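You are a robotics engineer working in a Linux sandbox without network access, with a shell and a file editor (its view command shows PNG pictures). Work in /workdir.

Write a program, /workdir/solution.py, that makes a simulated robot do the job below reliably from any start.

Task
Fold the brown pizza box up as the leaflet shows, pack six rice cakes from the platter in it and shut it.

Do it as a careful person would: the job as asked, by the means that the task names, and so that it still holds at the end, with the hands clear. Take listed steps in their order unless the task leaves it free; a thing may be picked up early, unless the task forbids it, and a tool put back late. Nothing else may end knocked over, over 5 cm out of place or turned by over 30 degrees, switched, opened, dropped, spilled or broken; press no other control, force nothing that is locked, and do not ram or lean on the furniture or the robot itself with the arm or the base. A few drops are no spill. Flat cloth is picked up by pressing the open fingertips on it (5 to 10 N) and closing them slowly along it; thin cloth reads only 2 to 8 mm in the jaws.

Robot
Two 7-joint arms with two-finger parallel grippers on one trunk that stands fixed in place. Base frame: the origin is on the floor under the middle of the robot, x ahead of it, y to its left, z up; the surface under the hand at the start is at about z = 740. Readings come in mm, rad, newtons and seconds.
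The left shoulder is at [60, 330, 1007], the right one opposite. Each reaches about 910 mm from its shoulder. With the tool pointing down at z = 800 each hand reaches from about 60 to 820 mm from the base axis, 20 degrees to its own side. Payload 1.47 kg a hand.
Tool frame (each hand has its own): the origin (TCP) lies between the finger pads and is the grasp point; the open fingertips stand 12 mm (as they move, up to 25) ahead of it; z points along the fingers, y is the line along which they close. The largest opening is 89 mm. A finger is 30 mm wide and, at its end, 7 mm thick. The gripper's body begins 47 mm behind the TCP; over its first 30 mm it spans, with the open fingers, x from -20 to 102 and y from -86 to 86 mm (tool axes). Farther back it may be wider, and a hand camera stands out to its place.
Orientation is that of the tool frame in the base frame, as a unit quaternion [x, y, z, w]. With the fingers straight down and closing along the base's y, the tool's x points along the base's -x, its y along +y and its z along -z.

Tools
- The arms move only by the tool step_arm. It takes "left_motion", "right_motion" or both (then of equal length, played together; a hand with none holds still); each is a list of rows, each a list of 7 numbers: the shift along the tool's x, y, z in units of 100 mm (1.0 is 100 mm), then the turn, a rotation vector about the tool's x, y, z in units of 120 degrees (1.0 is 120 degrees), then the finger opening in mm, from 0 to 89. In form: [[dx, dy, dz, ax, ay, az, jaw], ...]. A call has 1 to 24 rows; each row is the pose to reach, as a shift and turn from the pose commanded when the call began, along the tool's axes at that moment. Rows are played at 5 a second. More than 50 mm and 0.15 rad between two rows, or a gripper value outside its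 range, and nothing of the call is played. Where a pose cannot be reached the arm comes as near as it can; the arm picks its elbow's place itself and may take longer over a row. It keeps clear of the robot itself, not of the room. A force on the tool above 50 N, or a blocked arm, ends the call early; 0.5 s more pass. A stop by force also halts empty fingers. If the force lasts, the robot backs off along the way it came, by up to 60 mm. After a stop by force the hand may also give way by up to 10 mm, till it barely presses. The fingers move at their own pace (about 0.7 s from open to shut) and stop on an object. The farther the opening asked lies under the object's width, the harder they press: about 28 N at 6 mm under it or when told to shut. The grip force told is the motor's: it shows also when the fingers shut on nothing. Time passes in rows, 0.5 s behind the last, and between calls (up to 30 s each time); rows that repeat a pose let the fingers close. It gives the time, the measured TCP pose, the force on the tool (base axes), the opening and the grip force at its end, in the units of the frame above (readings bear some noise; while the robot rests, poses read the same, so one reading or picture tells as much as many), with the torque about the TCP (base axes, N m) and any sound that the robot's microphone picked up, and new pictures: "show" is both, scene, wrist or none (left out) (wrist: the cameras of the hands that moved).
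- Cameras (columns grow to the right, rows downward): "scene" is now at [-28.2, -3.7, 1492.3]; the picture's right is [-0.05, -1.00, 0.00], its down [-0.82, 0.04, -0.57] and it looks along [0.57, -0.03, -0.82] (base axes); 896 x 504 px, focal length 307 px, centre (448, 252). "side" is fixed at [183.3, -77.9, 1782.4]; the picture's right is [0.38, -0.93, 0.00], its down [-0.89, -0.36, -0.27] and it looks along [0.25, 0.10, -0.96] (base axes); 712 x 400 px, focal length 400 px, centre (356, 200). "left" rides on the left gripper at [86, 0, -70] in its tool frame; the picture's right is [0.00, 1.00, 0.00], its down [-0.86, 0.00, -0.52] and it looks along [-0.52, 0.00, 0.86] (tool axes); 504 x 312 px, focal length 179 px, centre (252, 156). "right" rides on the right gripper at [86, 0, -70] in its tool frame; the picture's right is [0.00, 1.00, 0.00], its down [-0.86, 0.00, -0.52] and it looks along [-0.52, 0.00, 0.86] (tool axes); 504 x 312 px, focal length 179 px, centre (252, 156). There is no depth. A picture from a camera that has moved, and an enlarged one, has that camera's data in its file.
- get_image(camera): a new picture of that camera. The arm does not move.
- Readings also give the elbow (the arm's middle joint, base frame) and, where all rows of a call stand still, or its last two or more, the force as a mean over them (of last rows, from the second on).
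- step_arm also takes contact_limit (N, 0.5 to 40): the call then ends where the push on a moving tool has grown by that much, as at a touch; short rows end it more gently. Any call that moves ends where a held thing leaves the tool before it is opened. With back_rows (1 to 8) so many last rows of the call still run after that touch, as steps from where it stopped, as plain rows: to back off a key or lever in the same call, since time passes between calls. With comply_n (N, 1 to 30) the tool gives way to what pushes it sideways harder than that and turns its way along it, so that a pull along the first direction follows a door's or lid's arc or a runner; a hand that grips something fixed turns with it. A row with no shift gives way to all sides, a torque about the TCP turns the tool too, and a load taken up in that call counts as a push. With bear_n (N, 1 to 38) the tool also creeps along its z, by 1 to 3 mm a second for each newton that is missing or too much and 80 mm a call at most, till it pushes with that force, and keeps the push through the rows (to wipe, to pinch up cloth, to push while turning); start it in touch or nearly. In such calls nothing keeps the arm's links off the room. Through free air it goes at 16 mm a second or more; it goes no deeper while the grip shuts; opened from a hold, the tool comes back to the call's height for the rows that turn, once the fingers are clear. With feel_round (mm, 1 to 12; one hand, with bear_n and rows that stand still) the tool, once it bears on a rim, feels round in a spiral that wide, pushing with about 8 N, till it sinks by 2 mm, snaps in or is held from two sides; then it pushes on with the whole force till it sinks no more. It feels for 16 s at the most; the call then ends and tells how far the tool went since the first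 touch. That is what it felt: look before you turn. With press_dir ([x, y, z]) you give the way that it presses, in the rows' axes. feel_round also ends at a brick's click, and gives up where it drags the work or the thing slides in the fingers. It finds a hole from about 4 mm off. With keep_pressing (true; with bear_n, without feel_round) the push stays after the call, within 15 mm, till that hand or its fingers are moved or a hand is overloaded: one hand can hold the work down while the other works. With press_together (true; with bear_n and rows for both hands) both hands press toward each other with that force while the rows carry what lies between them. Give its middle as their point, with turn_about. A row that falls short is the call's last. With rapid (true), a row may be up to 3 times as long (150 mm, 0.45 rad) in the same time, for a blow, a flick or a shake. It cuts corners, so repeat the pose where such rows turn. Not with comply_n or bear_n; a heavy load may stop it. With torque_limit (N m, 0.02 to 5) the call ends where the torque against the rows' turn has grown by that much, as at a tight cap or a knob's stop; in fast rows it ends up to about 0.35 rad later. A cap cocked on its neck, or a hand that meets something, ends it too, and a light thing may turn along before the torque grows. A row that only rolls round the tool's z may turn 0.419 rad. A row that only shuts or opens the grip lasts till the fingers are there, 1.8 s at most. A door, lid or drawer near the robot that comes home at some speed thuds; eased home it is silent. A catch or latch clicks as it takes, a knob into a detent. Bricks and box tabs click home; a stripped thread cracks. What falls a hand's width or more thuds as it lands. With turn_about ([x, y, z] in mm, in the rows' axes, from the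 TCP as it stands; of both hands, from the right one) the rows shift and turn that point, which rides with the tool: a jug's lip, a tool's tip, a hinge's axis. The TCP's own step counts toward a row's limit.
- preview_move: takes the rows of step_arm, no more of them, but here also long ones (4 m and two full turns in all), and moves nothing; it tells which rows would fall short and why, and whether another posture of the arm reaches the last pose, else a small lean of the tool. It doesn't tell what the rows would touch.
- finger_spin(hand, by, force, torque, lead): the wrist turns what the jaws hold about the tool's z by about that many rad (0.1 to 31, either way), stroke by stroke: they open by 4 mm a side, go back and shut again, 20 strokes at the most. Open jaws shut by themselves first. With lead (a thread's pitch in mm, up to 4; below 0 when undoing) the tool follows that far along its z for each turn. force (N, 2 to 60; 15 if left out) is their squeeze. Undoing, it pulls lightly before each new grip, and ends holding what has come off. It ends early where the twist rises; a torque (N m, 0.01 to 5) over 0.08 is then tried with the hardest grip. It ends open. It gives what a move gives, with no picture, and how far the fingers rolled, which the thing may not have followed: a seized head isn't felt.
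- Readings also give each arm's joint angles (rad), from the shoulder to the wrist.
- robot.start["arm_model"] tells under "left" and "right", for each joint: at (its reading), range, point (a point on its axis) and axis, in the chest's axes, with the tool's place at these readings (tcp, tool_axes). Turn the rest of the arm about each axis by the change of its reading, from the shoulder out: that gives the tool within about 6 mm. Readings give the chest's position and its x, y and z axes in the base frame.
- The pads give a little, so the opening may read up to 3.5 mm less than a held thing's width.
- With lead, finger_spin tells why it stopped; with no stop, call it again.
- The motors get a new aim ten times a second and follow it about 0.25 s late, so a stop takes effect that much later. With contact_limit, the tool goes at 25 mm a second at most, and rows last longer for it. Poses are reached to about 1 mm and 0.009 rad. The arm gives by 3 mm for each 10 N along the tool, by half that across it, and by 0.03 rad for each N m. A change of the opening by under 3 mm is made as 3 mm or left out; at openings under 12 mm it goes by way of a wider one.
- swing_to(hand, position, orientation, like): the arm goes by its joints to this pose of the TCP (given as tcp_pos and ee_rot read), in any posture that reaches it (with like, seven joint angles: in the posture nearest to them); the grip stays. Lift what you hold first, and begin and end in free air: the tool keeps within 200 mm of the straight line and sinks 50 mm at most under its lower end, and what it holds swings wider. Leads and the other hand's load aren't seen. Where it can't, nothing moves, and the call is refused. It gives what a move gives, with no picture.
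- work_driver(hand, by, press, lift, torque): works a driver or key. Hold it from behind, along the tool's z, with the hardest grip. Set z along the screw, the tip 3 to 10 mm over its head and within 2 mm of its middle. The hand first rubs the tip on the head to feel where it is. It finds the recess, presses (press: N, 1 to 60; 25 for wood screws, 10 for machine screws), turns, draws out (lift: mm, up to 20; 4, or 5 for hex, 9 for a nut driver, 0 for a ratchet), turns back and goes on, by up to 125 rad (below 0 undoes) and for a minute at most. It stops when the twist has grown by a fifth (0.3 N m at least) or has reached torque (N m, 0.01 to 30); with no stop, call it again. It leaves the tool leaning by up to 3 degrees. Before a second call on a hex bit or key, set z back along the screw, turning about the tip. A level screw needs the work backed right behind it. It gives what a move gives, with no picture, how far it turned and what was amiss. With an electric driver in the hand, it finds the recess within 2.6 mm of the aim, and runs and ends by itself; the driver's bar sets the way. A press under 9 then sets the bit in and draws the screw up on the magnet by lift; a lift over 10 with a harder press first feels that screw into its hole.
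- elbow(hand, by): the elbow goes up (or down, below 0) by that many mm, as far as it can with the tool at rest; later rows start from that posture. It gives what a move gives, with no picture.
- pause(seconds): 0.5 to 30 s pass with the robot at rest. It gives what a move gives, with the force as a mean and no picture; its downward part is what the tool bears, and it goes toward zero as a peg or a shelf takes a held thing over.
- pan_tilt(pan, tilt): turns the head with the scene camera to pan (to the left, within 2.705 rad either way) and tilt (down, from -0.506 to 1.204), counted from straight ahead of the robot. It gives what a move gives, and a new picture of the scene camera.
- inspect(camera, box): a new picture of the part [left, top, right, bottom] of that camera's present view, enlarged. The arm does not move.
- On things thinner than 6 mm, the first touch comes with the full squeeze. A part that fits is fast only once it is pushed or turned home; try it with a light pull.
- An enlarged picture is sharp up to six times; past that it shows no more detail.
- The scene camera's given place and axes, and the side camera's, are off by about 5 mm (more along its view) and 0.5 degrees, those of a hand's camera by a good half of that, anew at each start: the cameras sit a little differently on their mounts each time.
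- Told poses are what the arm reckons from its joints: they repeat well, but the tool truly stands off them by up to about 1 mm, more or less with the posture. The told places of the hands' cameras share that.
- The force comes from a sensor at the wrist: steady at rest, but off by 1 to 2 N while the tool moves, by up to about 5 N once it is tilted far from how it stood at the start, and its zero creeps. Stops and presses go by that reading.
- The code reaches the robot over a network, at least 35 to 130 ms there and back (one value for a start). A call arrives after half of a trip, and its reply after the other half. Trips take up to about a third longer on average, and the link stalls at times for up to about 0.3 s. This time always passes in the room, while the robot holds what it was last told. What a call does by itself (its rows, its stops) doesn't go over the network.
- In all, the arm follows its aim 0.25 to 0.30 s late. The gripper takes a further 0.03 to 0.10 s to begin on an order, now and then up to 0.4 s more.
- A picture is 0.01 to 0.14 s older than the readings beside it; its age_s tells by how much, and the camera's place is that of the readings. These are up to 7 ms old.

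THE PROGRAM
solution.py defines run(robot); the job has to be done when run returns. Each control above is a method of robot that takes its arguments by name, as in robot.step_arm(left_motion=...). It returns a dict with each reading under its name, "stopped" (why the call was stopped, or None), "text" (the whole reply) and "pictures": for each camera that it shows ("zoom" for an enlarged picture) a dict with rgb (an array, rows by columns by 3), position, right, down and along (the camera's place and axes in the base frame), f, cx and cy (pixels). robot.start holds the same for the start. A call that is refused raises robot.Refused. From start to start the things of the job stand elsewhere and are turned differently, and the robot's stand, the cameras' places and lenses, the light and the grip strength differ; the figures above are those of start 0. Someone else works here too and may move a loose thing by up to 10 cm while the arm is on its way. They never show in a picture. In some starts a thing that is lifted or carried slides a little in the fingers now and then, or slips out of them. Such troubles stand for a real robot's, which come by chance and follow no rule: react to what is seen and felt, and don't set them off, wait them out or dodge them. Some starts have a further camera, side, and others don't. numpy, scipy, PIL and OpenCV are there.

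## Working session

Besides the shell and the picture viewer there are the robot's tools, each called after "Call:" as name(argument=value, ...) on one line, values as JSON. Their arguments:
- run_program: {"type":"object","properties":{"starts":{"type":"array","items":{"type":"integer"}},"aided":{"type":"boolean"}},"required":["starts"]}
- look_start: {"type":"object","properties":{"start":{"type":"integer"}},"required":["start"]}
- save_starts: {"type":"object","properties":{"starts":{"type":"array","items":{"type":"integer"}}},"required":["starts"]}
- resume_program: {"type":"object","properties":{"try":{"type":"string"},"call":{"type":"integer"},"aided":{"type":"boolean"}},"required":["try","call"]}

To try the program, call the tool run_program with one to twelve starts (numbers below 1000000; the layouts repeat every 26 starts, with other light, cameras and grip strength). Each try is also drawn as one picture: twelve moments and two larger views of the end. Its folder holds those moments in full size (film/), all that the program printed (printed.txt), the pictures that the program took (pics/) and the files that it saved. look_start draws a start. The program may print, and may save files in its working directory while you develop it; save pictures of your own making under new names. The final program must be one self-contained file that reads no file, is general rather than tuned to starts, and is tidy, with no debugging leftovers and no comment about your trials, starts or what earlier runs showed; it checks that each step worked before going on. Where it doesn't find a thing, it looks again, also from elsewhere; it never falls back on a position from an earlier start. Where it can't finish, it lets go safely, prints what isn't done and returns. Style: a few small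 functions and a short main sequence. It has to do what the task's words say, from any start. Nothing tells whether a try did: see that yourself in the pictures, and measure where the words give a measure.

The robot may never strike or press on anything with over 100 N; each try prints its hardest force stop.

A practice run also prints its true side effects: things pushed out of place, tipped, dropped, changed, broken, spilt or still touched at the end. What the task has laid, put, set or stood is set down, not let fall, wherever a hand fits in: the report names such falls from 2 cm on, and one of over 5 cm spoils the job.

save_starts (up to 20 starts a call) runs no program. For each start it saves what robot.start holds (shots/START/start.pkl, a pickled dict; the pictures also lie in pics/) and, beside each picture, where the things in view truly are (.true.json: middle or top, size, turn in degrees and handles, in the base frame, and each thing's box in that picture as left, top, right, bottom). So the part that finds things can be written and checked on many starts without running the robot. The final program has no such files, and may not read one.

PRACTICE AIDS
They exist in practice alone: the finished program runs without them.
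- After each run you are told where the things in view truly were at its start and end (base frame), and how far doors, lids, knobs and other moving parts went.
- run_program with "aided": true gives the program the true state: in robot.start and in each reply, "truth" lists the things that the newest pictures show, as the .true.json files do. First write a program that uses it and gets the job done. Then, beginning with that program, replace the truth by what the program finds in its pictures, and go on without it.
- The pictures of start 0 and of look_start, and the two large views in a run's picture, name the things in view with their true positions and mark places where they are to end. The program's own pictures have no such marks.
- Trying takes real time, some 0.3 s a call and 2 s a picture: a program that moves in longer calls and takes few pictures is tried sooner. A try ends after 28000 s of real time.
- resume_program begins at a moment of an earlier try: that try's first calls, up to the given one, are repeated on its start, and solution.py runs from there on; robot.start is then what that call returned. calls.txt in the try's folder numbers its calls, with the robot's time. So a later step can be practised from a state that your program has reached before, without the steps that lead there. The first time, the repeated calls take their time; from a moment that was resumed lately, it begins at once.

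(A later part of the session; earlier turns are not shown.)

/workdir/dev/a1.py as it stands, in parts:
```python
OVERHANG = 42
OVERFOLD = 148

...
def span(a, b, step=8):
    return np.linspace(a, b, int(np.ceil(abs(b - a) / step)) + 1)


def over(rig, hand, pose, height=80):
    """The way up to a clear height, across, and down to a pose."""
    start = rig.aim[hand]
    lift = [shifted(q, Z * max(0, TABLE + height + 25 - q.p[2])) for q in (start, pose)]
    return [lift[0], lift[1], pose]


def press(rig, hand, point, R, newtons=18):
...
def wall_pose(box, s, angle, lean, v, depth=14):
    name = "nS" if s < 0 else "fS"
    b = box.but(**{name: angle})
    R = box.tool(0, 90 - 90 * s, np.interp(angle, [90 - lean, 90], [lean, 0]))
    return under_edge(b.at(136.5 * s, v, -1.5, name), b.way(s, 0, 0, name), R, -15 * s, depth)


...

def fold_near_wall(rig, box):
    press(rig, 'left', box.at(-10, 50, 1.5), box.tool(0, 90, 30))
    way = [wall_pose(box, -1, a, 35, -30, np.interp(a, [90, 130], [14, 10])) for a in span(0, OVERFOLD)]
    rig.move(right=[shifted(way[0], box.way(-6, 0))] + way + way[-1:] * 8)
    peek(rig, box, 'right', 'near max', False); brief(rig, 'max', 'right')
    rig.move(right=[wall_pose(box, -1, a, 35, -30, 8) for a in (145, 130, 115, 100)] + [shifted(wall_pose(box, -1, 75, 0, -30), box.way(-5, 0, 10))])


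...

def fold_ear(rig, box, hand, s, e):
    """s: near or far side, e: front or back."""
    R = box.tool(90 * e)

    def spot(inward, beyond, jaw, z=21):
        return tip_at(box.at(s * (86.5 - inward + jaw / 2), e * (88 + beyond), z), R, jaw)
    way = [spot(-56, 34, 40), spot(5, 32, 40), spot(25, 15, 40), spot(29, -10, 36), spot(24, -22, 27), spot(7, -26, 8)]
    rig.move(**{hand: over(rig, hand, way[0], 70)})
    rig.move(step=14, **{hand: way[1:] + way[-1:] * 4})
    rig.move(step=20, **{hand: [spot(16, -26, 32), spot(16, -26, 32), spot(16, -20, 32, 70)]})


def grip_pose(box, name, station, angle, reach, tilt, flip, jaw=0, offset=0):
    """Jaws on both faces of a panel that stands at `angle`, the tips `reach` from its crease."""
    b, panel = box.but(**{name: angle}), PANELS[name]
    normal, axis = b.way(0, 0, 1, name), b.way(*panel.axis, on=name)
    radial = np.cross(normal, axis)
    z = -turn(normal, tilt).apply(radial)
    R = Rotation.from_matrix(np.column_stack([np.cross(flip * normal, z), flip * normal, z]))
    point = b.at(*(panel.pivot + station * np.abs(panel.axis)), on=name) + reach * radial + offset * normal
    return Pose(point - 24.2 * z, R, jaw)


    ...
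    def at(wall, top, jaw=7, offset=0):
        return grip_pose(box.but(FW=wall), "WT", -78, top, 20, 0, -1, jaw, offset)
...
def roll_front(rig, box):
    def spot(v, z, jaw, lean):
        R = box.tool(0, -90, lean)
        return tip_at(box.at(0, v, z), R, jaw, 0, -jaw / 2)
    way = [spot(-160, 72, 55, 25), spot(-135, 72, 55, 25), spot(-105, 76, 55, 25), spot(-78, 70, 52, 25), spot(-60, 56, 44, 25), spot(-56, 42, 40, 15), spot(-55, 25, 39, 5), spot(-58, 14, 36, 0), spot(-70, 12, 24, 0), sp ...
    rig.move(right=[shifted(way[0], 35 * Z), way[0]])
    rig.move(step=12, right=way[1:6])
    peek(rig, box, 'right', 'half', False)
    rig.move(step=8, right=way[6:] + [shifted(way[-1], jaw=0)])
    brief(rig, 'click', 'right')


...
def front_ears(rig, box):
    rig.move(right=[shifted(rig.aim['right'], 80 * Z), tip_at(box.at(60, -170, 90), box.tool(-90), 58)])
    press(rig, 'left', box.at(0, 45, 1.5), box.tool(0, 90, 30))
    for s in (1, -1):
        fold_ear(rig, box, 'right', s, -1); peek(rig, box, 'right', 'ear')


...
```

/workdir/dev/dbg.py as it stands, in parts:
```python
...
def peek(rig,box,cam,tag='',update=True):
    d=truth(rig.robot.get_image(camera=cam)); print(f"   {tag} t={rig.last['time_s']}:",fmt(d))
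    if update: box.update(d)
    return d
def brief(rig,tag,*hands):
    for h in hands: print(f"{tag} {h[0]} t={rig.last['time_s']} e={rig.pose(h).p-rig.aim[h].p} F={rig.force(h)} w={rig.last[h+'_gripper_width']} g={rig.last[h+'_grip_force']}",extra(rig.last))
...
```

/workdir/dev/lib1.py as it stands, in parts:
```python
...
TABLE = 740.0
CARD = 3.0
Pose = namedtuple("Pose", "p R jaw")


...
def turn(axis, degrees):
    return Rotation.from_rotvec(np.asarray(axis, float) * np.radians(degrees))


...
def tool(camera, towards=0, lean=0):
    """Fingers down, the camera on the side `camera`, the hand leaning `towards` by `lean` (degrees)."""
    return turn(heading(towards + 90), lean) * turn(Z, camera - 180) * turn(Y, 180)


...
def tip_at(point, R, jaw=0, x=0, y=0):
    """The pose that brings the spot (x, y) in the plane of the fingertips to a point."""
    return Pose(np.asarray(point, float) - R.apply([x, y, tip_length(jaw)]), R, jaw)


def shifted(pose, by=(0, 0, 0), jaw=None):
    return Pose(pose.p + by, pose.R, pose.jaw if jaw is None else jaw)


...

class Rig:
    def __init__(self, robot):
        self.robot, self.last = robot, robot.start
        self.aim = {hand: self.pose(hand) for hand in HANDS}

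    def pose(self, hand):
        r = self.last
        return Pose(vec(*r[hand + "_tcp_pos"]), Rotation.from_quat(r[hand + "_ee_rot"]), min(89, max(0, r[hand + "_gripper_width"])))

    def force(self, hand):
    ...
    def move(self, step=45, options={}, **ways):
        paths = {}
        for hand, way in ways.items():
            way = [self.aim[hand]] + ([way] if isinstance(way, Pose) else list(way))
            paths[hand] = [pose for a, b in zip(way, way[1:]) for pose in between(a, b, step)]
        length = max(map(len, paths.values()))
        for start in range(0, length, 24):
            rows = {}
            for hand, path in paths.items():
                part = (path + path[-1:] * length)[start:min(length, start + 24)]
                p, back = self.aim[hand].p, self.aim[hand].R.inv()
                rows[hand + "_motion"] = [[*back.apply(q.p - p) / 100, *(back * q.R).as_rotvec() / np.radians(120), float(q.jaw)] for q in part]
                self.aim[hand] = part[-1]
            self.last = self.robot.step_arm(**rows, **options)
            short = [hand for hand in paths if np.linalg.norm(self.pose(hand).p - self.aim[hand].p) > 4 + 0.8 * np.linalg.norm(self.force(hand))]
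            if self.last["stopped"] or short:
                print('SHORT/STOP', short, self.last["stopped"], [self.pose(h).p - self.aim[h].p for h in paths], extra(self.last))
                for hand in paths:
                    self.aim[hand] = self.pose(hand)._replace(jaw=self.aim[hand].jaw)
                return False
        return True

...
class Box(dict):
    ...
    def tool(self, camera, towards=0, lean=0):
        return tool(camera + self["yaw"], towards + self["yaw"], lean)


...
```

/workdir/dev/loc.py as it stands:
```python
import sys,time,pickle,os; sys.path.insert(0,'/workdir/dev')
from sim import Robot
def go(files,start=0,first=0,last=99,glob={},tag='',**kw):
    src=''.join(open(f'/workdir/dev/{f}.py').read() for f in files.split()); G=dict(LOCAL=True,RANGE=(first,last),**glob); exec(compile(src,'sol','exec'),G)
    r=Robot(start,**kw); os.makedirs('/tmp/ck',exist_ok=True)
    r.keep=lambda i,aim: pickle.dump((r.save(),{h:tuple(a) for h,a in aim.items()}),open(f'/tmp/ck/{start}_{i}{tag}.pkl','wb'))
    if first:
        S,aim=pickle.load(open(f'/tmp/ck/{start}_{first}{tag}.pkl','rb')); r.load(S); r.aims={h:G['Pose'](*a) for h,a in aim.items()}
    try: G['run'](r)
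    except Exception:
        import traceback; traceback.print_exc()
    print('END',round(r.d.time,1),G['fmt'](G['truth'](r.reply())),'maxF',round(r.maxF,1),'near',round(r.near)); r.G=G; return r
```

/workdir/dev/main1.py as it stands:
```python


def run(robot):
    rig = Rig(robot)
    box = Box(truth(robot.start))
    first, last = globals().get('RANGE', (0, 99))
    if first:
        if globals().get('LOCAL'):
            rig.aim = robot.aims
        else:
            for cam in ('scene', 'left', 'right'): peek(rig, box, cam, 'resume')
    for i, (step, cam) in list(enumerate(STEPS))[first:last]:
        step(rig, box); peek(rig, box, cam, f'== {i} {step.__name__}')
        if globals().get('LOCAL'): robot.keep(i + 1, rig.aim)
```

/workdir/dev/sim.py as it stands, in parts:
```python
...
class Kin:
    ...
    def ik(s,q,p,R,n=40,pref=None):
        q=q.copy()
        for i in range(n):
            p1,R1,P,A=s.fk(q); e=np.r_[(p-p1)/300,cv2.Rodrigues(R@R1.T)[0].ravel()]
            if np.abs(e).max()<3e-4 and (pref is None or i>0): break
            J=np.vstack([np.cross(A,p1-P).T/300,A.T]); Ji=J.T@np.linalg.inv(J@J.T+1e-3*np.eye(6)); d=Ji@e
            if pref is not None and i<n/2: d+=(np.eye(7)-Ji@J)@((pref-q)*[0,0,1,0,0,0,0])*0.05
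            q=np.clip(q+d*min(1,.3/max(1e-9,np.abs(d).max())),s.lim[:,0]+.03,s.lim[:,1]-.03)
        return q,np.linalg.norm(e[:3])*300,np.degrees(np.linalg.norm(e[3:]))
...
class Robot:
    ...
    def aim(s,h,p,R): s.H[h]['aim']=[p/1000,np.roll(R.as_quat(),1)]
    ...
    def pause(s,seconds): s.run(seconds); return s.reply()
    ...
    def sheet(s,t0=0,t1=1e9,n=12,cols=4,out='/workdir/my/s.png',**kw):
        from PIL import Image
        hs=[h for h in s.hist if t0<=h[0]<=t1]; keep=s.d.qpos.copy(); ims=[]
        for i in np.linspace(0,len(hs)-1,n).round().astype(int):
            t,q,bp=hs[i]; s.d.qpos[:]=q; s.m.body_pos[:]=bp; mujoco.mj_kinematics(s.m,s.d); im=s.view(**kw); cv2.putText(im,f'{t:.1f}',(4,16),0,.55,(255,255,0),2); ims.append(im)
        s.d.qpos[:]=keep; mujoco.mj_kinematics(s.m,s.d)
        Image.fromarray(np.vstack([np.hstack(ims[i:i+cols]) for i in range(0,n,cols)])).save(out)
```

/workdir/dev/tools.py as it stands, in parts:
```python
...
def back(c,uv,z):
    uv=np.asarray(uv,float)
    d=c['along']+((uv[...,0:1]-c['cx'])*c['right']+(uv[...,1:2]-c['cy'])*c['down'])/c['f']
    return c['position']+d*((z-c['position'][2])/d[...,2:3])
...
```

View /workdir/my/s.png

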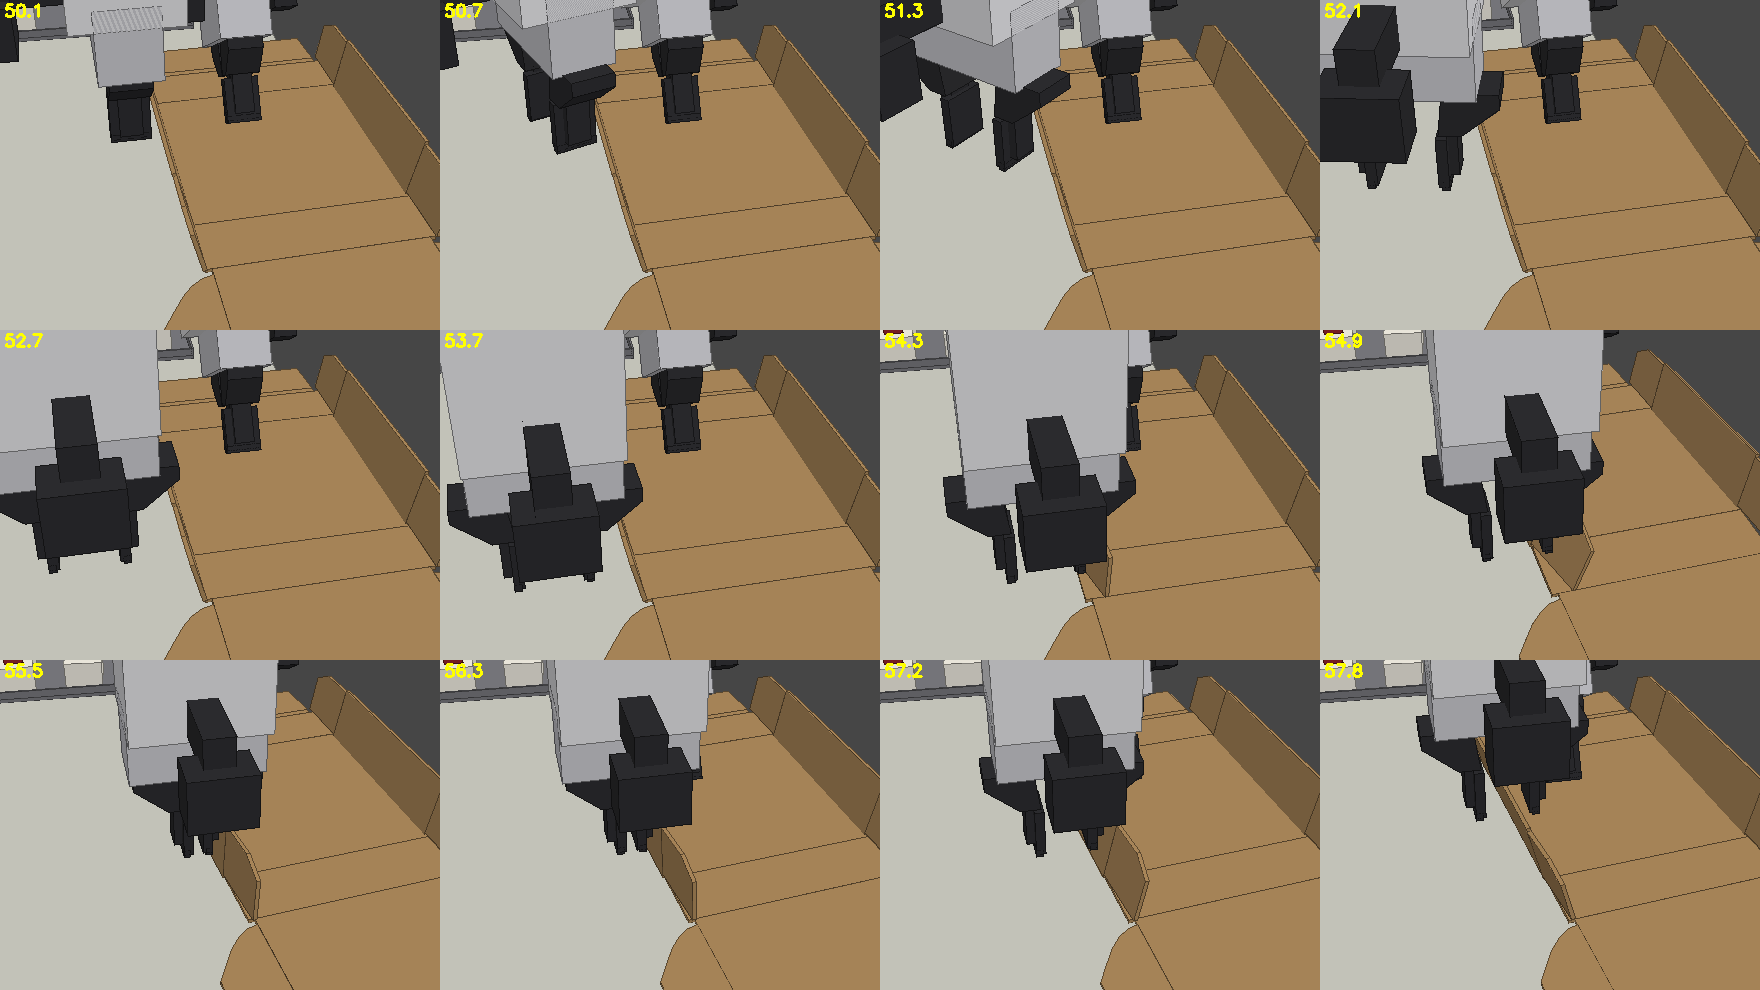

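```bash
cd /workdir/dev; python3 - <<'E'
s=open('a1.py').read()
i=s.index('def fold_ear'); j=s.index('def grip_pose')
s=s[:i]+'''def fold_ear(rig, box, hand, s, e):
    """s: near or far side, e: front or back."""
    def spot(inward, beyond, jaw, z=15):
        return tip_at(box.at(s * (86.5 - inward + jaw / 2), e * (88 + beyond), z), box.tool(90 * e), jaw)
    way = [spot(-62, 48, 44), spot(-10, 53, 44), spot(15, 44, 44), spot(30, 28, 44), spot(36, 12, 42), spot(33, -4, 36), spot(22, -17, 25), spot(6, -24, 8)]
    rig.move(**{hand: over(rig, hand, way[0], 60)})
    rig.move(step=20, **{hand: way[1:] + way[-1:] * EARHOLD})
    peek(rig, box, hand, 'ear max', False)
    rig.move(step=20, **{hand: [spot(14, -24, 30), spot(14, -24, 30), spot(14, -20, 30, 62)]})


'''+s[j:]
s=s.replace("OVERFOLD = 148","OVERFOLD = 150\nEARHOLD = 4")
open('a1.py','w').write(s)
E
time python3 -c "
from loc import *
r=go('lib1 dbg a1 main1',2,4,back=.42)
r.sheet(104,1e9,12,4,az=170,el=15,dist=600,at=[480,10,800])"
```

```text
   ear max t=56.8: x=498 y=94 yaw=-4.1 nS=79 fS=90 fBE=106
   ear t=58.4: x=498 y=94 yaw=-4.7 nS=79 fS=76 fBE=53
   ear max t=64.4: x=499 y=94 yaw=-4.9 nS=88 fS=76 nBE=174 fBE=53
   ear t=66.1: x=499 y=94 yaw=-4.9 nS=78 fS=76 nBE=101 fBE=53
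   == 4 back_ears t=66.1: x=499 y=94 yaw=-4.9 nS=78 fS=76 nBE=101 fBE=53
press left [ 0.   0.3 19. ]
   ear max t=79.8: x=496 y=117 yaw=1.7 nS=78 fS=90 fFE=106 nBE=101 fBE=53
   ear t=81.5: x=497 y=117 yaw=2.3 nS=78 fS=76 fFE=53 nBE=101 fBE=53
   ear max t=87.5: x=499 y=118 yaw=3.0 nS=87 fS=76 nFE=175 fFE=53 nBE=101 fBE=53
   ear t=89.1: x=499 y=118 yaw=3.0 nS=75 fS=76 nFE=98 fFE=53 nBE=101 fBE=53
   == 5 front_ears t=89.1: x=499 y=118 yaw=3.0 nS=75 fS=76 nFE=98 fFE=53 nBE=101 fBE=53
   fork t=93.8: x=499 y=118 yaw=3.0 nS=75 fS=76 nFE=98 fFE=53 nBE=101 fBE=53
   max t=98.0: x=498 y=118 yaw=2.8 nS=75 fS=76 nFE=98 fFE=53 nBE=101 fBE=53 FW=15 WT=62 IW=20
max r t=98.0 e=[-0.  -1.9  0.5] F=[ 0.  -4.7  1.3] w=7.3 g=2.4 
  [sim 100.3] arm axes 108 mm apart
  [sim 100.5] hands 15 mm apart: leftbody rightbody
   raised t=101.4: x=498 y=118 yaw=2.7 nS=75 fS=66 nFE=98 fFE=81 nBE=101 fBE=53 FW=71 WT=47 IW=13
max r t=101.4 e=[ 0.1 -1.5  0.6] F=[ 0.1 -4.   1.6] w=7.2 g=2.1 
   == 6 crease_front t=104.1: x=498 y=118 yaw=2.7 nS=75 fS=66 nFE=98 fFE=60 nBE=101 fBE=53 FW=38 WT=34 IW=8
   half t=108.9: x=498 y=118 yaw=2.7 nS=83 fS=83 nFE=120 fFE=129 nBE=101 fBE=53 FW=94 WT=59 IW=29
SHORT/STOP ['right'] force on right [array([-0.3,  6.4, 36.8])] 
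click r t=109.9 e=[0. 0. 0.] F=[ 0.1 -2.   7.5] w=39.0 g=0 
   == 7 roll_front t=109.9: x=498 y=118 yaw=2.7 nS=82 fS=82 nFE=115 fFE=121 nBE=101 fBE=53 FW=92 WT=58 IW=30
END 109.9 x=498 y=118 yaw=2.7 nS=82 fS=82 nFE=115 fFE=121 nBE=101 fBE=53 FW=92 WT=58 IW=30 maxF 50.3 near 0
real	0m14.251s
user	0m14.289s
sys	0m0.132s
```

```bash
cd /workdir/dev; python3 - <<'E'
s=open('a1.py').read()
s=s.replace("way = [spot(-62, 48, 44), spot(-10, 53, 44), spot(15, 44, 44), spot(30, 28, 44), spot(36, 12, 42), spot(33, -4, 36), spot(22, -17, 25), spot(6, -24, 8)]","way = [spot(-62, 48, 60), spot(-10, 53, 60), spot(15, 44, 60), spot(30, 28, 60), spot(35, 10, 60), spot(34, 2, 40), spot(30, -8, 33), spot(20, -18, 23), spot(6, -24, 8)]")
open('a1.py','w').write(s)
E
time python3 -c "
from loc import *
r=go('lib1 dbg a1 main1',2,4,back=.42)
r.sheet(106,1e9,12,4,az=170,el=15,dist=500,at=[450,10,800])"
```

```text
   ear max t=57.0: x=501 y=116 yaw=2.8 nS=79 fS=87 fBE=174
   ear t=58.6: x=501 y=116 yaw=2.8 nS=79 fS=76 fBE=100
   ear max t=65.0: x=502 y=116 yaw=2.5 nS=88 fS=76 nBE=174 fBE=100
   ear t=66.7: x=502 y=116 yaw=2.5 nS=77 fS=76 nBE=101 fBE=100
   == 4 back_ears t=66.7: x=502 y=116 yaw=2.5 nS=77 fS=76 nBE=101 fBE=100
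press left [-0.   0.3 19. ]
   ear max t=80.4: x=500 y=117 yaw=1.7 nS=77 fS=86 fFE=175 nBE=101 fBE=100
   ear t=82.1: x=500 y=117 yaw=1.7 nS=77 fS=75 fFE=99 nBE=101 fBE=100
   ear max t=88.5: x=502 y=118 yaw=2.6 nS=86 fS=75 nFE=175 fFE=99 nBE=101 fBE=100
   ear t=90.1: x=502 y=118 yaw=2.6 nS=75 fS=75 nFE=99 fFE=99 nBE=101 fBE=100
   == 5 front_ears t=90.1: x=502 y=118 yaw=2.6 nS=75 fS=75 nFE=99 fFE=99 nBE=101 fBE=100
   fork t=94.8: x=502 y=118 yaw=2.6 nS=75 fS=75 nFE=99 fFE=99 nBE=101 fBE=100
   max t=99.0: x=502 y=118 yaw=2.5 nS=75 fS=75 nFE=99 fFE=99 nBE=101 fBE=100 FW=15 WT=62 IW=20
max r t=99.0 e=[-0.  -1.9  0.5] F=[-0.1 -4.7  1.3] w=7.3 g=2.4 
  [sim 101.3] arm axes 116 mm apart
  [sim 101.5] hands 12 mm apart: leftbody rightbody
   raised t=102.4: x=502 y=118 yaw=2.4 nS=75 fS=75 nFE=99 fFE=99 nBE=101 fBE=100 FW=72 WT=46 IW=12
max r t=102.4 e=[ 0.  -1.4  0.5] F=[ 0.1 -3.4  1.4] w=7.2 g=1.8 
  [sim 102.8] hands 7 mm apart: leftbody rightbody
  [sim 102.8] arm axes 116 mm apart
   == 6 crease_front t=105.1: x=502 y=118 yaw=2.3 nS=75 fS=75 nFE=99 fFE=99 nBE=101 fBE=100 FW=40 WT=34 IW=8
   half t=109.9: x=501 y=118 yaw=2.3 nS=85 fS=85 nFE=122 fFE=121 nBE=101 fBE=100 FW=93 WT=67 IW=24
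SHORT/STOP ['right'] force on right [array([-0.3,  6.5, 35.5])] 
click r t=110.9 e=[0. 0. 0.] F=[ 0.1 -1.4  6.7] w=39.0 g=0 
   == 7 roll_front t=110.9: x=501 y=118 yaw=2.3 nS=84 fS=84 nFE=117 fFE=116 nBE=101 fBE=100 FW=91 WT=63 IW=29
END 111.0 x=501 y=118 yaw=2.3 nS=84 fS=84 nFE=117 fFE=116 nBE=101 fBE=100 FW=91 WT=63 IW=29 maxF 51.1 near 7
real	0m12.390s
user	0m12.445s
sys	0m0.125s
```

View /workdir/my/s.png

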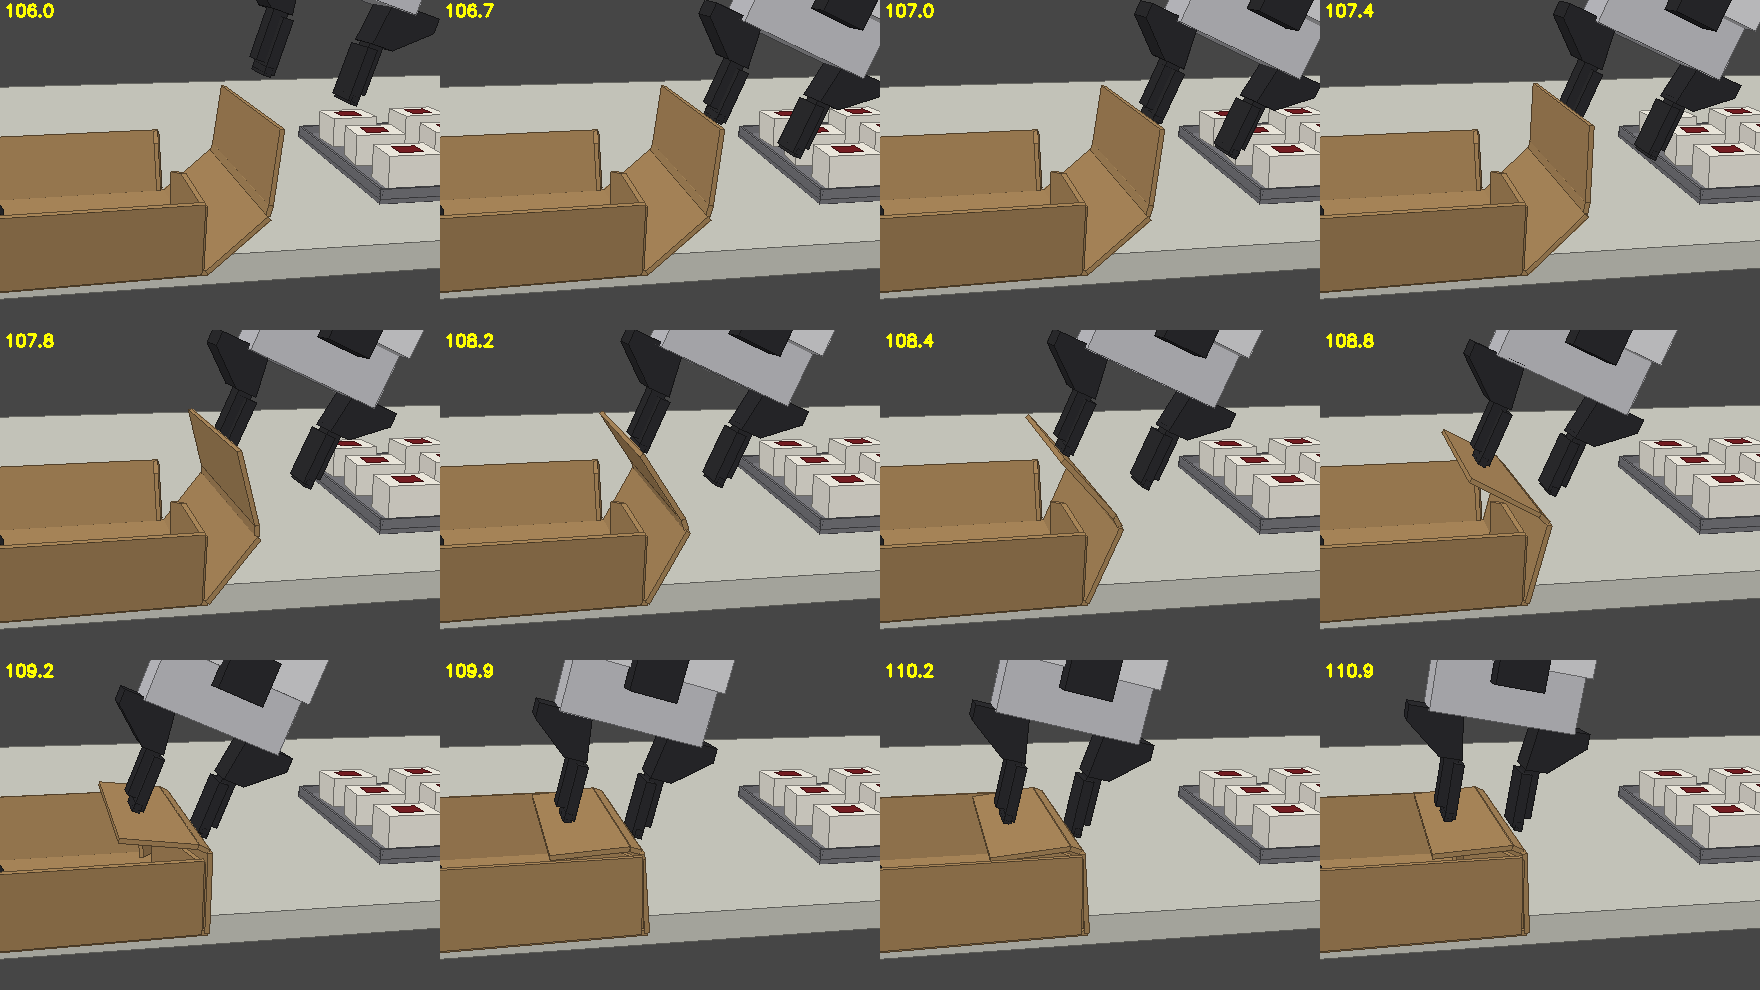

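```bash
cd /workdir/dev; python3 - <<'E'
s=open('a1.py').read()
i=s.index('def fold_near_wall'); j=s.index('def fold_ear')
s=s[:i]+'''def overfold(rig, box, hand, s, way, v):
    first = True
    for top, wait in HOLDS[(box['x'] > 420, s)]:
        rig.move(step=20, **{hand: (way if first else []) + [wall_pose(box, s, a, 0, v, np.interp(a, [90, 130], [13, 10])) for a in span(90, top)]})
        peek(rig, box, hand, f'wall max {top}', False); brief(rig, 'max', hand)
        rig.last = rig.robot.pause(seconds=wait)
        peek(rig, box, hand, f'wall held {wait}', False); brief(rig, 'max', hand)
        rig.move(**{hand: [wall_pose(box, s, a, 0, v, 10) for a in span(top, 70, 16)]})
        peek(rig, box, hand, 'wall rest', False)
        first = False
    rig.move(**{hand: shifted(rig.aim[hand], box.way(8 * s, 0, 10))})


HOLDS = {(True, -1): [(148, 3), (148, 15)], (True, 1): [(160, 8)], (False, -1): [(156, 4)], (False, 1): [(154, 20)]}


def fold_near_wall(rig, box):
    press(rig, 'left', box.at(-10, 50, 1.5), box.tool(0, 90, 30))
    way = [wall_pose(box, -1, a, 35, -30) for a in span(0, 82)]
    overfold(rig, box, 'right', -1, [shifted(way[0], box.way(-6, 0))] + way, -30)


def fold_far_wall(rig, box):
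    rig.move(left=over(rig, 'left', shifted(wall_pose(box, 1, 20, 12, 40), box.way(15, 0, 60))))
    press(rig, 'right', box.at(5, -45, 1.5), box.tool(0, -90, 30))
    way = [wall_pose(box, 1, a, 12, 40, 12) for a in span(18, 82)]
    overfold(rig, box, 'left', 1, [shifted(way[0], box.way(15, 0))] + way, 40)


'''+s[j:]
s=s.replace("spot(6, -24, 8)]\n","spot(6, -24, 8) if e > 0 else spot(13, -22, 16)]\n")
s=s.replace("spot(-135, 72, 55, 25), spot(-105, 76, 55, 25), spot(-78, 70, 52, 25), spot(-60, 56, 44, 25), spot(-56, 42, 40, 15)","spot(-140, 74, 55, 25), spot(-105, 80, 55, 25), spot(-78, 72, 52, 25), spot(-62, 55, 46, 25), spot(-56, 42, 40, 15)")
s=s.replace("rig.move(step=8, right=way[6:] + [shifted(way[-1], jaw=0)])","rig.move(step=8, options=dict(contact_limit=20), right=way[6:8]) and rig.move(step=8, right=way[8:] + [shifted(way[-1], jaw=0)])")
open('a1.py','w').write(s)
E
python3 -c "
from loc import *
r=go('lib1 dbg a1 main1',0,0,back=.42)" | cut -c1-150; cd ..; cat dev/lib1.py dev/dbg.py dev/a1.py dev/main1.py > solution.py
```

```text
   == 0 pull t=11.2: x=347 y=118 yaw=-0.5
press left [ 0.1  0.1 19. ]
   tilted t=19.7: x=367 y=118 yaw=-0.2 tilt=40 nS=7 fS=40 BW=12 LID=5 fW=7
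   == 1 start_far_wall t=23.9: x=348 y=118 yaw=-0.5 fS=19
press left [-0.   0.3 18.9]
   wall max 156 t=32.1: x=352 y=119 yaw=1.0 nS=158 fS=19 nFE=-90 nBE=-90
max r t=32.1 e=[-4.3 -0.3  4.4] F=[-11.8  -0.7  12.6] w=-1.0 g=17.8 
   wall held 4 t=36.2: x=353 y=119 yaw=1.2 nS=158 fS=19 nFE=-90 nBE=-90
max r t=36.2 e=[-2.5 -0.2  4.9] F=[-5.7 -0.5 11.4] w=-1.0 g=17.8 
   wall rest t=38.2: x=353 y=119 yaw=1.2 nS=89 fS=19 nFE=-76 nBE=-76
   == 2 fold_near_wall t=39.0: x=353 y=119 yaw=1.2 nS=89 fS=19 nFE=-76 nBE=-76
press right [ 0.  -0.3 18.9]
   wall max 154 t=49.0: x=351 y=119 yaw=1.6 nS=89 fS=137 nFE=-76 fFE=-8 nBE=-76 fBE=-9
max l t=49.0 e=[6.7 0.2 8.1] F=[16.7  0.5 20.3] w=-1.0 g=17.8 
   wall held 20 t=69.0: x=346 y=118 yaw=2.7 nS=89 fS=134 nFE=-76 fFE=-5 nBE=-76 fBE=-5
max l t=69.0 e=[4.9 0.3 6.1] F=[12.4  0.9 15.2] w=-1.0 g=17.8 
   wall rest t=71.1: x=346 y=118 yaw=2.8 nS=89 fS=77 nFE=-76 nBE=-76
   == 3 fold_far_wall t=71.9: x=346 y=118 yaw=2.8 nS=89 fS=77 nFE=-76 nBE=-76
   ear max t=79.3: x=345 y=117 yaw=3.3 nS=89 fS=88 nFE=-76 nBE=-76 fBE=174
   ear t=81.0: x=345 y=117 yaw=3.3 nS=89 fS=77 nFE=-76 nBE=-76 fBE=100
  [sim 82.3] left UNREACHABLE by 59 mm 6 deg at [198. 235. 825.] q=[ 0.6 -1.2  0.1  3.1  0.1  1.1  2.2]
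  [sim 84.1] left UNREACHABLE by 31 mm 4 deg at [210. 251. 777.] q=[ 1.1 -1.4 -1.3  3.1 -1.3  1.4  2.8]
   ear max t=87.4: x=350 y=95 yaw=12.4 nS=103 fS=77 nFE=-76 nBE=-91 fBE=100
   ear t=89.0: x=350 y=95 yaw=12.6 nS=89 fS=77 nFE=-76 nBE=-90 fBE=100
   == 4 back_ears t=89.0: x=350 y=95 yaw=12.6 nS=89 fS=77 nFE=-76 nBE=-90 fBE=100
press left [-0.1  0.3 19. ]
   ear max t=102.4: x=348 y=96 yaw=12.1 nS=89 fS=86 nFE=-76 fFE=163 nBE=-90 fBE=100
   ear t=104.0: x=348 y=96 yaw=12.1 nS=89 fS=74 nFE=-76 fFE=91 nBE=-90 fBE=100
   ear max t=110.4: x=348 y=117 yaw=5.3 nS=104 fS=74 nFE=-94 fFE=91 nBE=-90 fBE=100
   ear t=112.0: x=346 y=118 yaw=3.3 nS=89 fS=74 nFE=-91 fFE=91 nBE=-90 fBE=100
   == 5 front_ears t=112.0: x=346 y=118 yaw=3.3 nS=89 fS=74 nFE=-91 fFE=91 nBE=-90 fBE=100
   fork t=116.5: x=346 y=117 yaw=3.3 nS=89 fS=74 nFE=-91 fFE=91 nBE=-90 fBE=100
   max t=120.7: x=346 y=118 yaw=3.1 nS=89 fS=74 nFE=-91 fFE=91 nBE=-90 fBE=100 FW=17 WT=61 IW=20
max r t=120.7 e=[-0.  -1.9  0.6] F=[-0.  -4.8  1.5] w=7.3 g=2.5 
  [sim 123.1] hands 7 mm apart: leftbody rightbody
  [sim 123.1] arm axes 115 mm apart
   raised t=124.2: x=346 y=118 yaw=3.0 nS=89 fS=74 nFE=-91 fFE=91 nBE=-90 fBE=100 FW=74 WT=44 IW=12
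max r t=124.2 e=[ 0.1 -1.4  0.4] F=[ 0.1 -3.4  1.2] w=7.2 g=1.7 
   == 6 crease_front t=126.8: x=346 y=118 yaw=3.0 nS=89 fS=74 nFE=-91 fFE=91 nBE=-90 fBE=100 FW=41 WT=33 IW=8
   half t=131.4: x=346 y=118 yaw=3.0 nS=89 fS=91 nFE=-91 fFE=122 nBE=-90 fBE=100 FW=91 WT=79 IW=20
SHORT/STOP ['right'] contact [array([ 0.2, -4. , 28.8])] 
click r t=132.5 e=[0. 0. 0.] F=[ 0.1 -1.2  6.1] w=39.0 g=0 
   == 7 roll_front t=132.5: x=346 y=118 yaw=3.0 nS=89 fS=89 nFE=-91 fFE=112 nBE=-90 fBE=100 FW=90 WT=75 IW=26
END 132.6 x=346 y=118 yaw=3.0 nS=89 fS=89 nFE=-91 fFE=112 nBE=-90 fBE=100 FW=90 WT=75 IW=26 maxF 44.5 near -18
```

```bash
cd /workdir/dev; python3 - <<'E'
s=open('lib1.py').read()
s=s.replace('''class Rig:
''','''def within_reach(hand, pose):
    """Leans the hand about its fingertips, as far as its wrist is too near to the shoulder."""
    along = pose.R.apply(Z)
    arm = pose.p - 247 * along - SHOULDER[hand]
    lean = turn(np.cross(Z, arm) / np.hypot(*arm[:2]), np.degrees(max(0, 245 - np.linalg.norm(arm)) / 260))
    return Pose(pose.p + 24 * (along - lean.apply(along)), lean * pose.R, pose.jaw)


class Rig:
''')
s=s.replace('''CARD = 3.0
''','''CARD = 3.0
SHOULDER = {"left": np.array([60.0, 330, 1007]), "right": np.array([60.0, -330, 1007])}
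''')
s=s.replace("way = [self.aim[hand]] + ([way] if isinstance(way, Pose) else list(way))","way = [self.aim[hand]] + [within_reach(hand, pose) for pose in ([way] if isinstance(way, Pose) else way)]")
open('lib1.py','w').write(s)
s=open('a1.py').read()
s=s.replace("way = [spot(-62, 48, 60), spot(-10, 53, 60), spot(15, 44, 60), spot(30, 28, 60), spot(35, 10, 60)","way = [spot(-52, 50, 10), spot(-10, 53, 10), spot(15, 44, 30), spot(30, 28, 56), spot(35, 12, 58)")
s=s.replace("box.tool(0, 90, 30))\n    for s in (1, -1):\n        fold_ear(rig, box, 'right'","box.tool(0, 90, 38))\n    for s in (1, -1):\n        fold_ear(rig, box, 'right'").replace("press(rig, 'left', box.at(0, 45, 1.5)","press(rig, 'left', box.at(5, 62, 1.5)")
open('a1.py','w').write(s)
E
sed -i 's/(False, -1): \[(156, 4)\]/(False, -1): [(146, 4)]/' a1.py; python3 -c "
from loc import *
r=go('lib1 dbg a1 main1',0,2,back=.42)" | cut -c1-150; sed -i 's/(False, -1): \[(146, 4)\]/(False, -1): [(156, 4)]/' a1.py; cd ..; cat dev/lib1.py dev/dbg.py dev/a1.py dev/main1.py > solution.py
```

```text
press left [-0.   0.3 18.9]
   wall max 146 t=31.7: x=352 y=119 yaw=1.0 nS=138 fS=19 nFE=-9 nBE=-10
max r t=31.7 e=[-7.6 -0.4  8.1] F=[-18.6  -1.2  20.2] w=-1.0 g=17.8 
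   wall held 4 t=35.8: x=354 y=119 yaw=1.6 nS=137 fS=19 nFE=-8 nBE=-9
max r t=35.8 e=[-6.4 -0.5  8.2] F=[-15.8  -1.3  20.6] w=-1.0 g=17.7 
   wall rest t=37.7: x=354 y=119 yaw=1.7 nS=78 fS=19
   == 2 fold_near_wall t=38.5: x=354 y=119 yaw=1.7 nS=78 fS=19
press right [ 0.  -0.3 18.9]
   wall max 154 t=48.6: x=353 y=119 yaw=2.1 nS=78 fS=137 fFE=-8 fBE=-9
max l t=48.6 e=[6.8 0.3 8.1] F=[16.8  0.7 20.3] w=-1.0 g=17.8 
   wall held 20 t=68.7: x=347 y=118 yaw=3.2 nS=78 fS=134 fFE=-5 fBE=-5
max l t=68.7 e=[5.  0.4 6.1] F=[12.4  1.  15.2] w=-1.0 g=17.8 
   wall rest t=70.7: x=347 y=118 yaw=3.2 nS=78 fS=77
   == 3 fold_far_wall t=71.6: x=347 y=118 yaw=3.2 nS=78 fS=77
   ear max t=78.4: x=346 y=117 yaw=3.8 nS=78 fS=88 fBE=174
   ear t=80.0: x=346 y=117 yaw=3.8 nS=78 fS=77 fBE=100
   ear max t=85.6: x=350 y=116 yaw=1.5 nS=83 fS=77 nBE=178 fBE=100
   ear t=87.3: x=350 y=116 yaw=1.5 nS=71 fS=77 nBE=101 fBE=100
   == 4 back_ears t=87.3: x=350 y=116 yaw=1.5 nS=71 fS=77 nBE=101 fBE=100
press left [-0.   0.4 18.7]
   ear max t=100.4: x=349 y=116 yaw=0.9 nS=71 fS=86 fFE=164 nBE=101 fBE=100
   ear t=102.1: x=349 y=116 yaw=0.9 nS=71 fS=73 fFE=92 nBE=101 fBE=100
   ear max t=107.7: x=351 y=138 yaw=-5.3 nS=90 fS=73 nFE=102 fFE=92 nBE=101 fBE=100
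   ear t=109.3: x=349 y=139 yaw=-6.6 nS=71 fS=73 nFE=48 fFE=92 nBE=101 fBE=100
   == 5 front_ears t=109.3: x=349 y=139 yaw=-6.6 nS=71 fS=73 nFE=48 fFE=92 nBE=101 fBE=100
   fork t=113.8: x=349 y=139 yaw=-6.6 nS=71 fS=73 nFE=48 fFE=92 nBE=101 fBE=100
  [sim 116.3] right UNREACHABLE by 38 mm 6 deg at [255.   3. 787.] q=[ 3.  -1.3 -1.6  2.2  1.7 -1.4 -0.8]
  [sim 117.1] right UNREACHABLE by 117 mm 18 deg at [256.  15. 787.] q=[ 3.  -1.5 -1.6  2.   1.8 -1.6 -0.9]
   max t=118.0: x=349 y=139 yaw=-6.7 nS=72 fS=73 nFE=50 fFE=92 nBE=101 fBE=100 FW=20 WT=51 IW=26
max r t=118.0 e=[-0.3 -2.1  0.7] F=[-0.9 -5.1  1.8] w=7.3 g=2.6 
  [sim 120.1] right UNREACHABLE by 264 mm 49 deg at [263.  75. 826.] q=[ 3.  -1.4 -1.9  1.4  2.1 -1.6 -1. ]
   raised t=121.4: x=349 y=139 yaw=-6.8 nS=68 fS=73 nFE=83 fFE=92 nBE=101 fBE=100 FW=74 WT=38 IW=18
max r t=121.4 e=[-0.2 -1.5  0.5] F=[-0.5 -3.7  1.4] w=7.2 g=1.9 
  [sim 123.2] right UNREACHABLE by 101 mm 15 deg at [258.  24. 848.] q=[ 3.  -1.3 -1.5  2.   1.9 -1.5 -0.9]
   == 6 crease_front t=124.1: x=349 y=139 yaw=-6.9 nS=68 fS=73 nFE=63 fFE=92 nBE=101 fBE=100 FW=39 WT=28 IW=14
  [sim 127.8] right UNREACHABLE by 19 mm 2 deg at [339.  53. 805.] q=[ 3.  -1.7 -1.4  2.1  1.4 -1.5 -1.1]
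   half t=128.7: x=349 y=139 yaw=-6.9 nS=82 fS=82 nFE=127 fFE=120 nBE=101 fBE=100 FW=95 WT=49 IW=40
  [sim 129.1] right UNREACHABLE by 109 mm 13 deg at [340.  63. 789.] q=[ 3.  -1.5 -1.5  1.8  1.6 -1.5 -1.1]
SHORT/STOP ['right'] contact [array([-0.5, -3.8, 34.6])] 
click r t=129.7 e=[0. 0. 0.] F=[-0.2 -1.8  7.3] w=39.0 g=0 
   == 7 roll_front t=129.7: x=349 y=139 yaw=-6.9 nS=81 fS=82 nFE=116 fFE=114 nBE=101 fBE=100 FW=93 WT=51 IW=39
END 129.8 x=349 y=139 yaw=-6.9 nS=81 fS=82 nFE=116 fFE=114 nBE=101 fBE=100 FW=93 WT=51 IW=39 maxF 44.4 near 27
```

```bash
cd /workdir/dev; python3 - <<'E'
s=open('a1.py').read()
s=s.replace("spot(35, 12, 58), spot(34, 2, 40), spot(30, -8, 33)","spot(35, 12, 60), spot(35, 3, 60), spot(34, 0, 52), spot(30, -8, 34)")
open('a1.py','w').write(s)
s=open('sim.py').read()
s=s.replace("d+=(np.eye(7)-Ji@J)@((pref-q)*[0,0,1,0,0,0,0])*0.05","d+=(np.eye(7)-Ji@J)@((pref-q)*[0,0,1,0,1,0,0])*0.2")
open('sim.py','w').write(s)
E
python3 -c "
from loc import *
r=go('lib1 dbg a1 main1',0,4,back=.42)" | cut -c1-150; cd ..; cat dev/lib1.py dev/dbg.py dev/a1.py dev/main1.py > solution.py
```

```text
   ear max t=78.6: x=346 y=118 yaw=3.6 nS=78 fS=88 fBE=174
   ear t=80.3: x=347 y=118 yaw=3.6 nS=78 fS=77 fBE=100
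   ear max t=86.1: x=351 y=116 yaw=1.2 nS=83 fS=77 nBE=178 fBE=100
   ear t=87.7: x=350 y=116 yaw=1.2 nS=71 fS=77 nBE=101 fBE=100
   == 4 back_ears t=87.7: x=350 y=116 yaw=1.2 nS=71 fS=77 nBE=101 fBE=100
press left [-0.   0.4 18.7]
   ear max t=101.1: x=350 y=116 yaw=0.8 nS=71 fS=87 fFE=163 nBE=101 fBE=100
   ear t=102.7: x=350 y=116 yaw=0.8 nS=71 fS=74 fFE=90 nBE=101 fBE=100
   ear max t=108.5: x=351 y=116 yaw=1.3 nS=86 fS=74 nFE=163 fFE=90 nBE=101 fBE=100
   ear t=110.1: x=351 y=116 yaw=1.3 nS=71 fS=74 nFE=93 fFE=90 nBE=101 fBE=100
   == 5 front_ears t=110.1: x=351 y=116 yaw=1.3 nS=71 fS=74 nFE=93 fFE=90 nBE=101 fBE=100
   fork t=114.8: x=351 y=116 yaw=1.3 nS=71 fS=74 nFE=93 fFE=90 nBE=101 fBE=100
   max t=119.0: x=350 y=117 yaw=1.1 nS=71 fS=74 nFE=93 fFE=90 nBE=101 fBE=100 FW=15 WT=63 IW=20
max r t=119.0 e=[-0.1 -1.9  0.5] F=[-0.2 -4.6  1.3] w=7.3 g=2.4 
   raised t=122.5: x=350 y=117 yaw=1.0 nS=71 fS=74 nFE=93 fFE=90 nBE=101 fBE=100 FW=72 WT=47 IW=12
max r t=122.5 e=[ 0.  -1.4  0.5] F=[-0.  -3.4  1.4] w=7.2 g=1.8 
   == 6 crease_front t=125.1: x=350 y=117 yaw=1.0 nS=71 fS=74 nFE=93 fFE=90 nBE=101 fBE=100 FW=39 WT=34 IW=8
   half t=129.7: x=350 y=117 yaw=1.0 nS=88 fS=87 nFE=131 fFE=122 nBE=101 fBE=100 FW=91 WT=73 IW=21
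SHORT/STOP ['right'] contact [array([ 0.1, -4. , 32.2])] 
click r t=130.7 e=[0. 0. 0.] F=[ 0.  -1.7  7.6] w=39.0 g=0 
   == 7 roll_front t=130.7: x=350 y=117 yaw=1.0 nS=86 fS=86 nFE=124 fFE=114 nBE=101 fBE=100 FW=90 WT=71 IW=23
END 130.8 x=350 y=117 yaw=1.0 nS=86 fS=86 nFE=124 fFE=114 nBE=101 fBE=100 FW=90 WT=71 IW=23 maxF 37.8 near 30
```

```bash
cd /workdir; sed -i 's/spot(6, -24, 8) if e > 0 else spot(13, -22, 16)/spot(7, -24, 9) if e > 0 else spot(18, -19, 21)/' dev/a1.py; cat dev/lib1.py dev/dbg.py dev/a1.py dev/main1.py > solution.py
```

```text
(no output)
```

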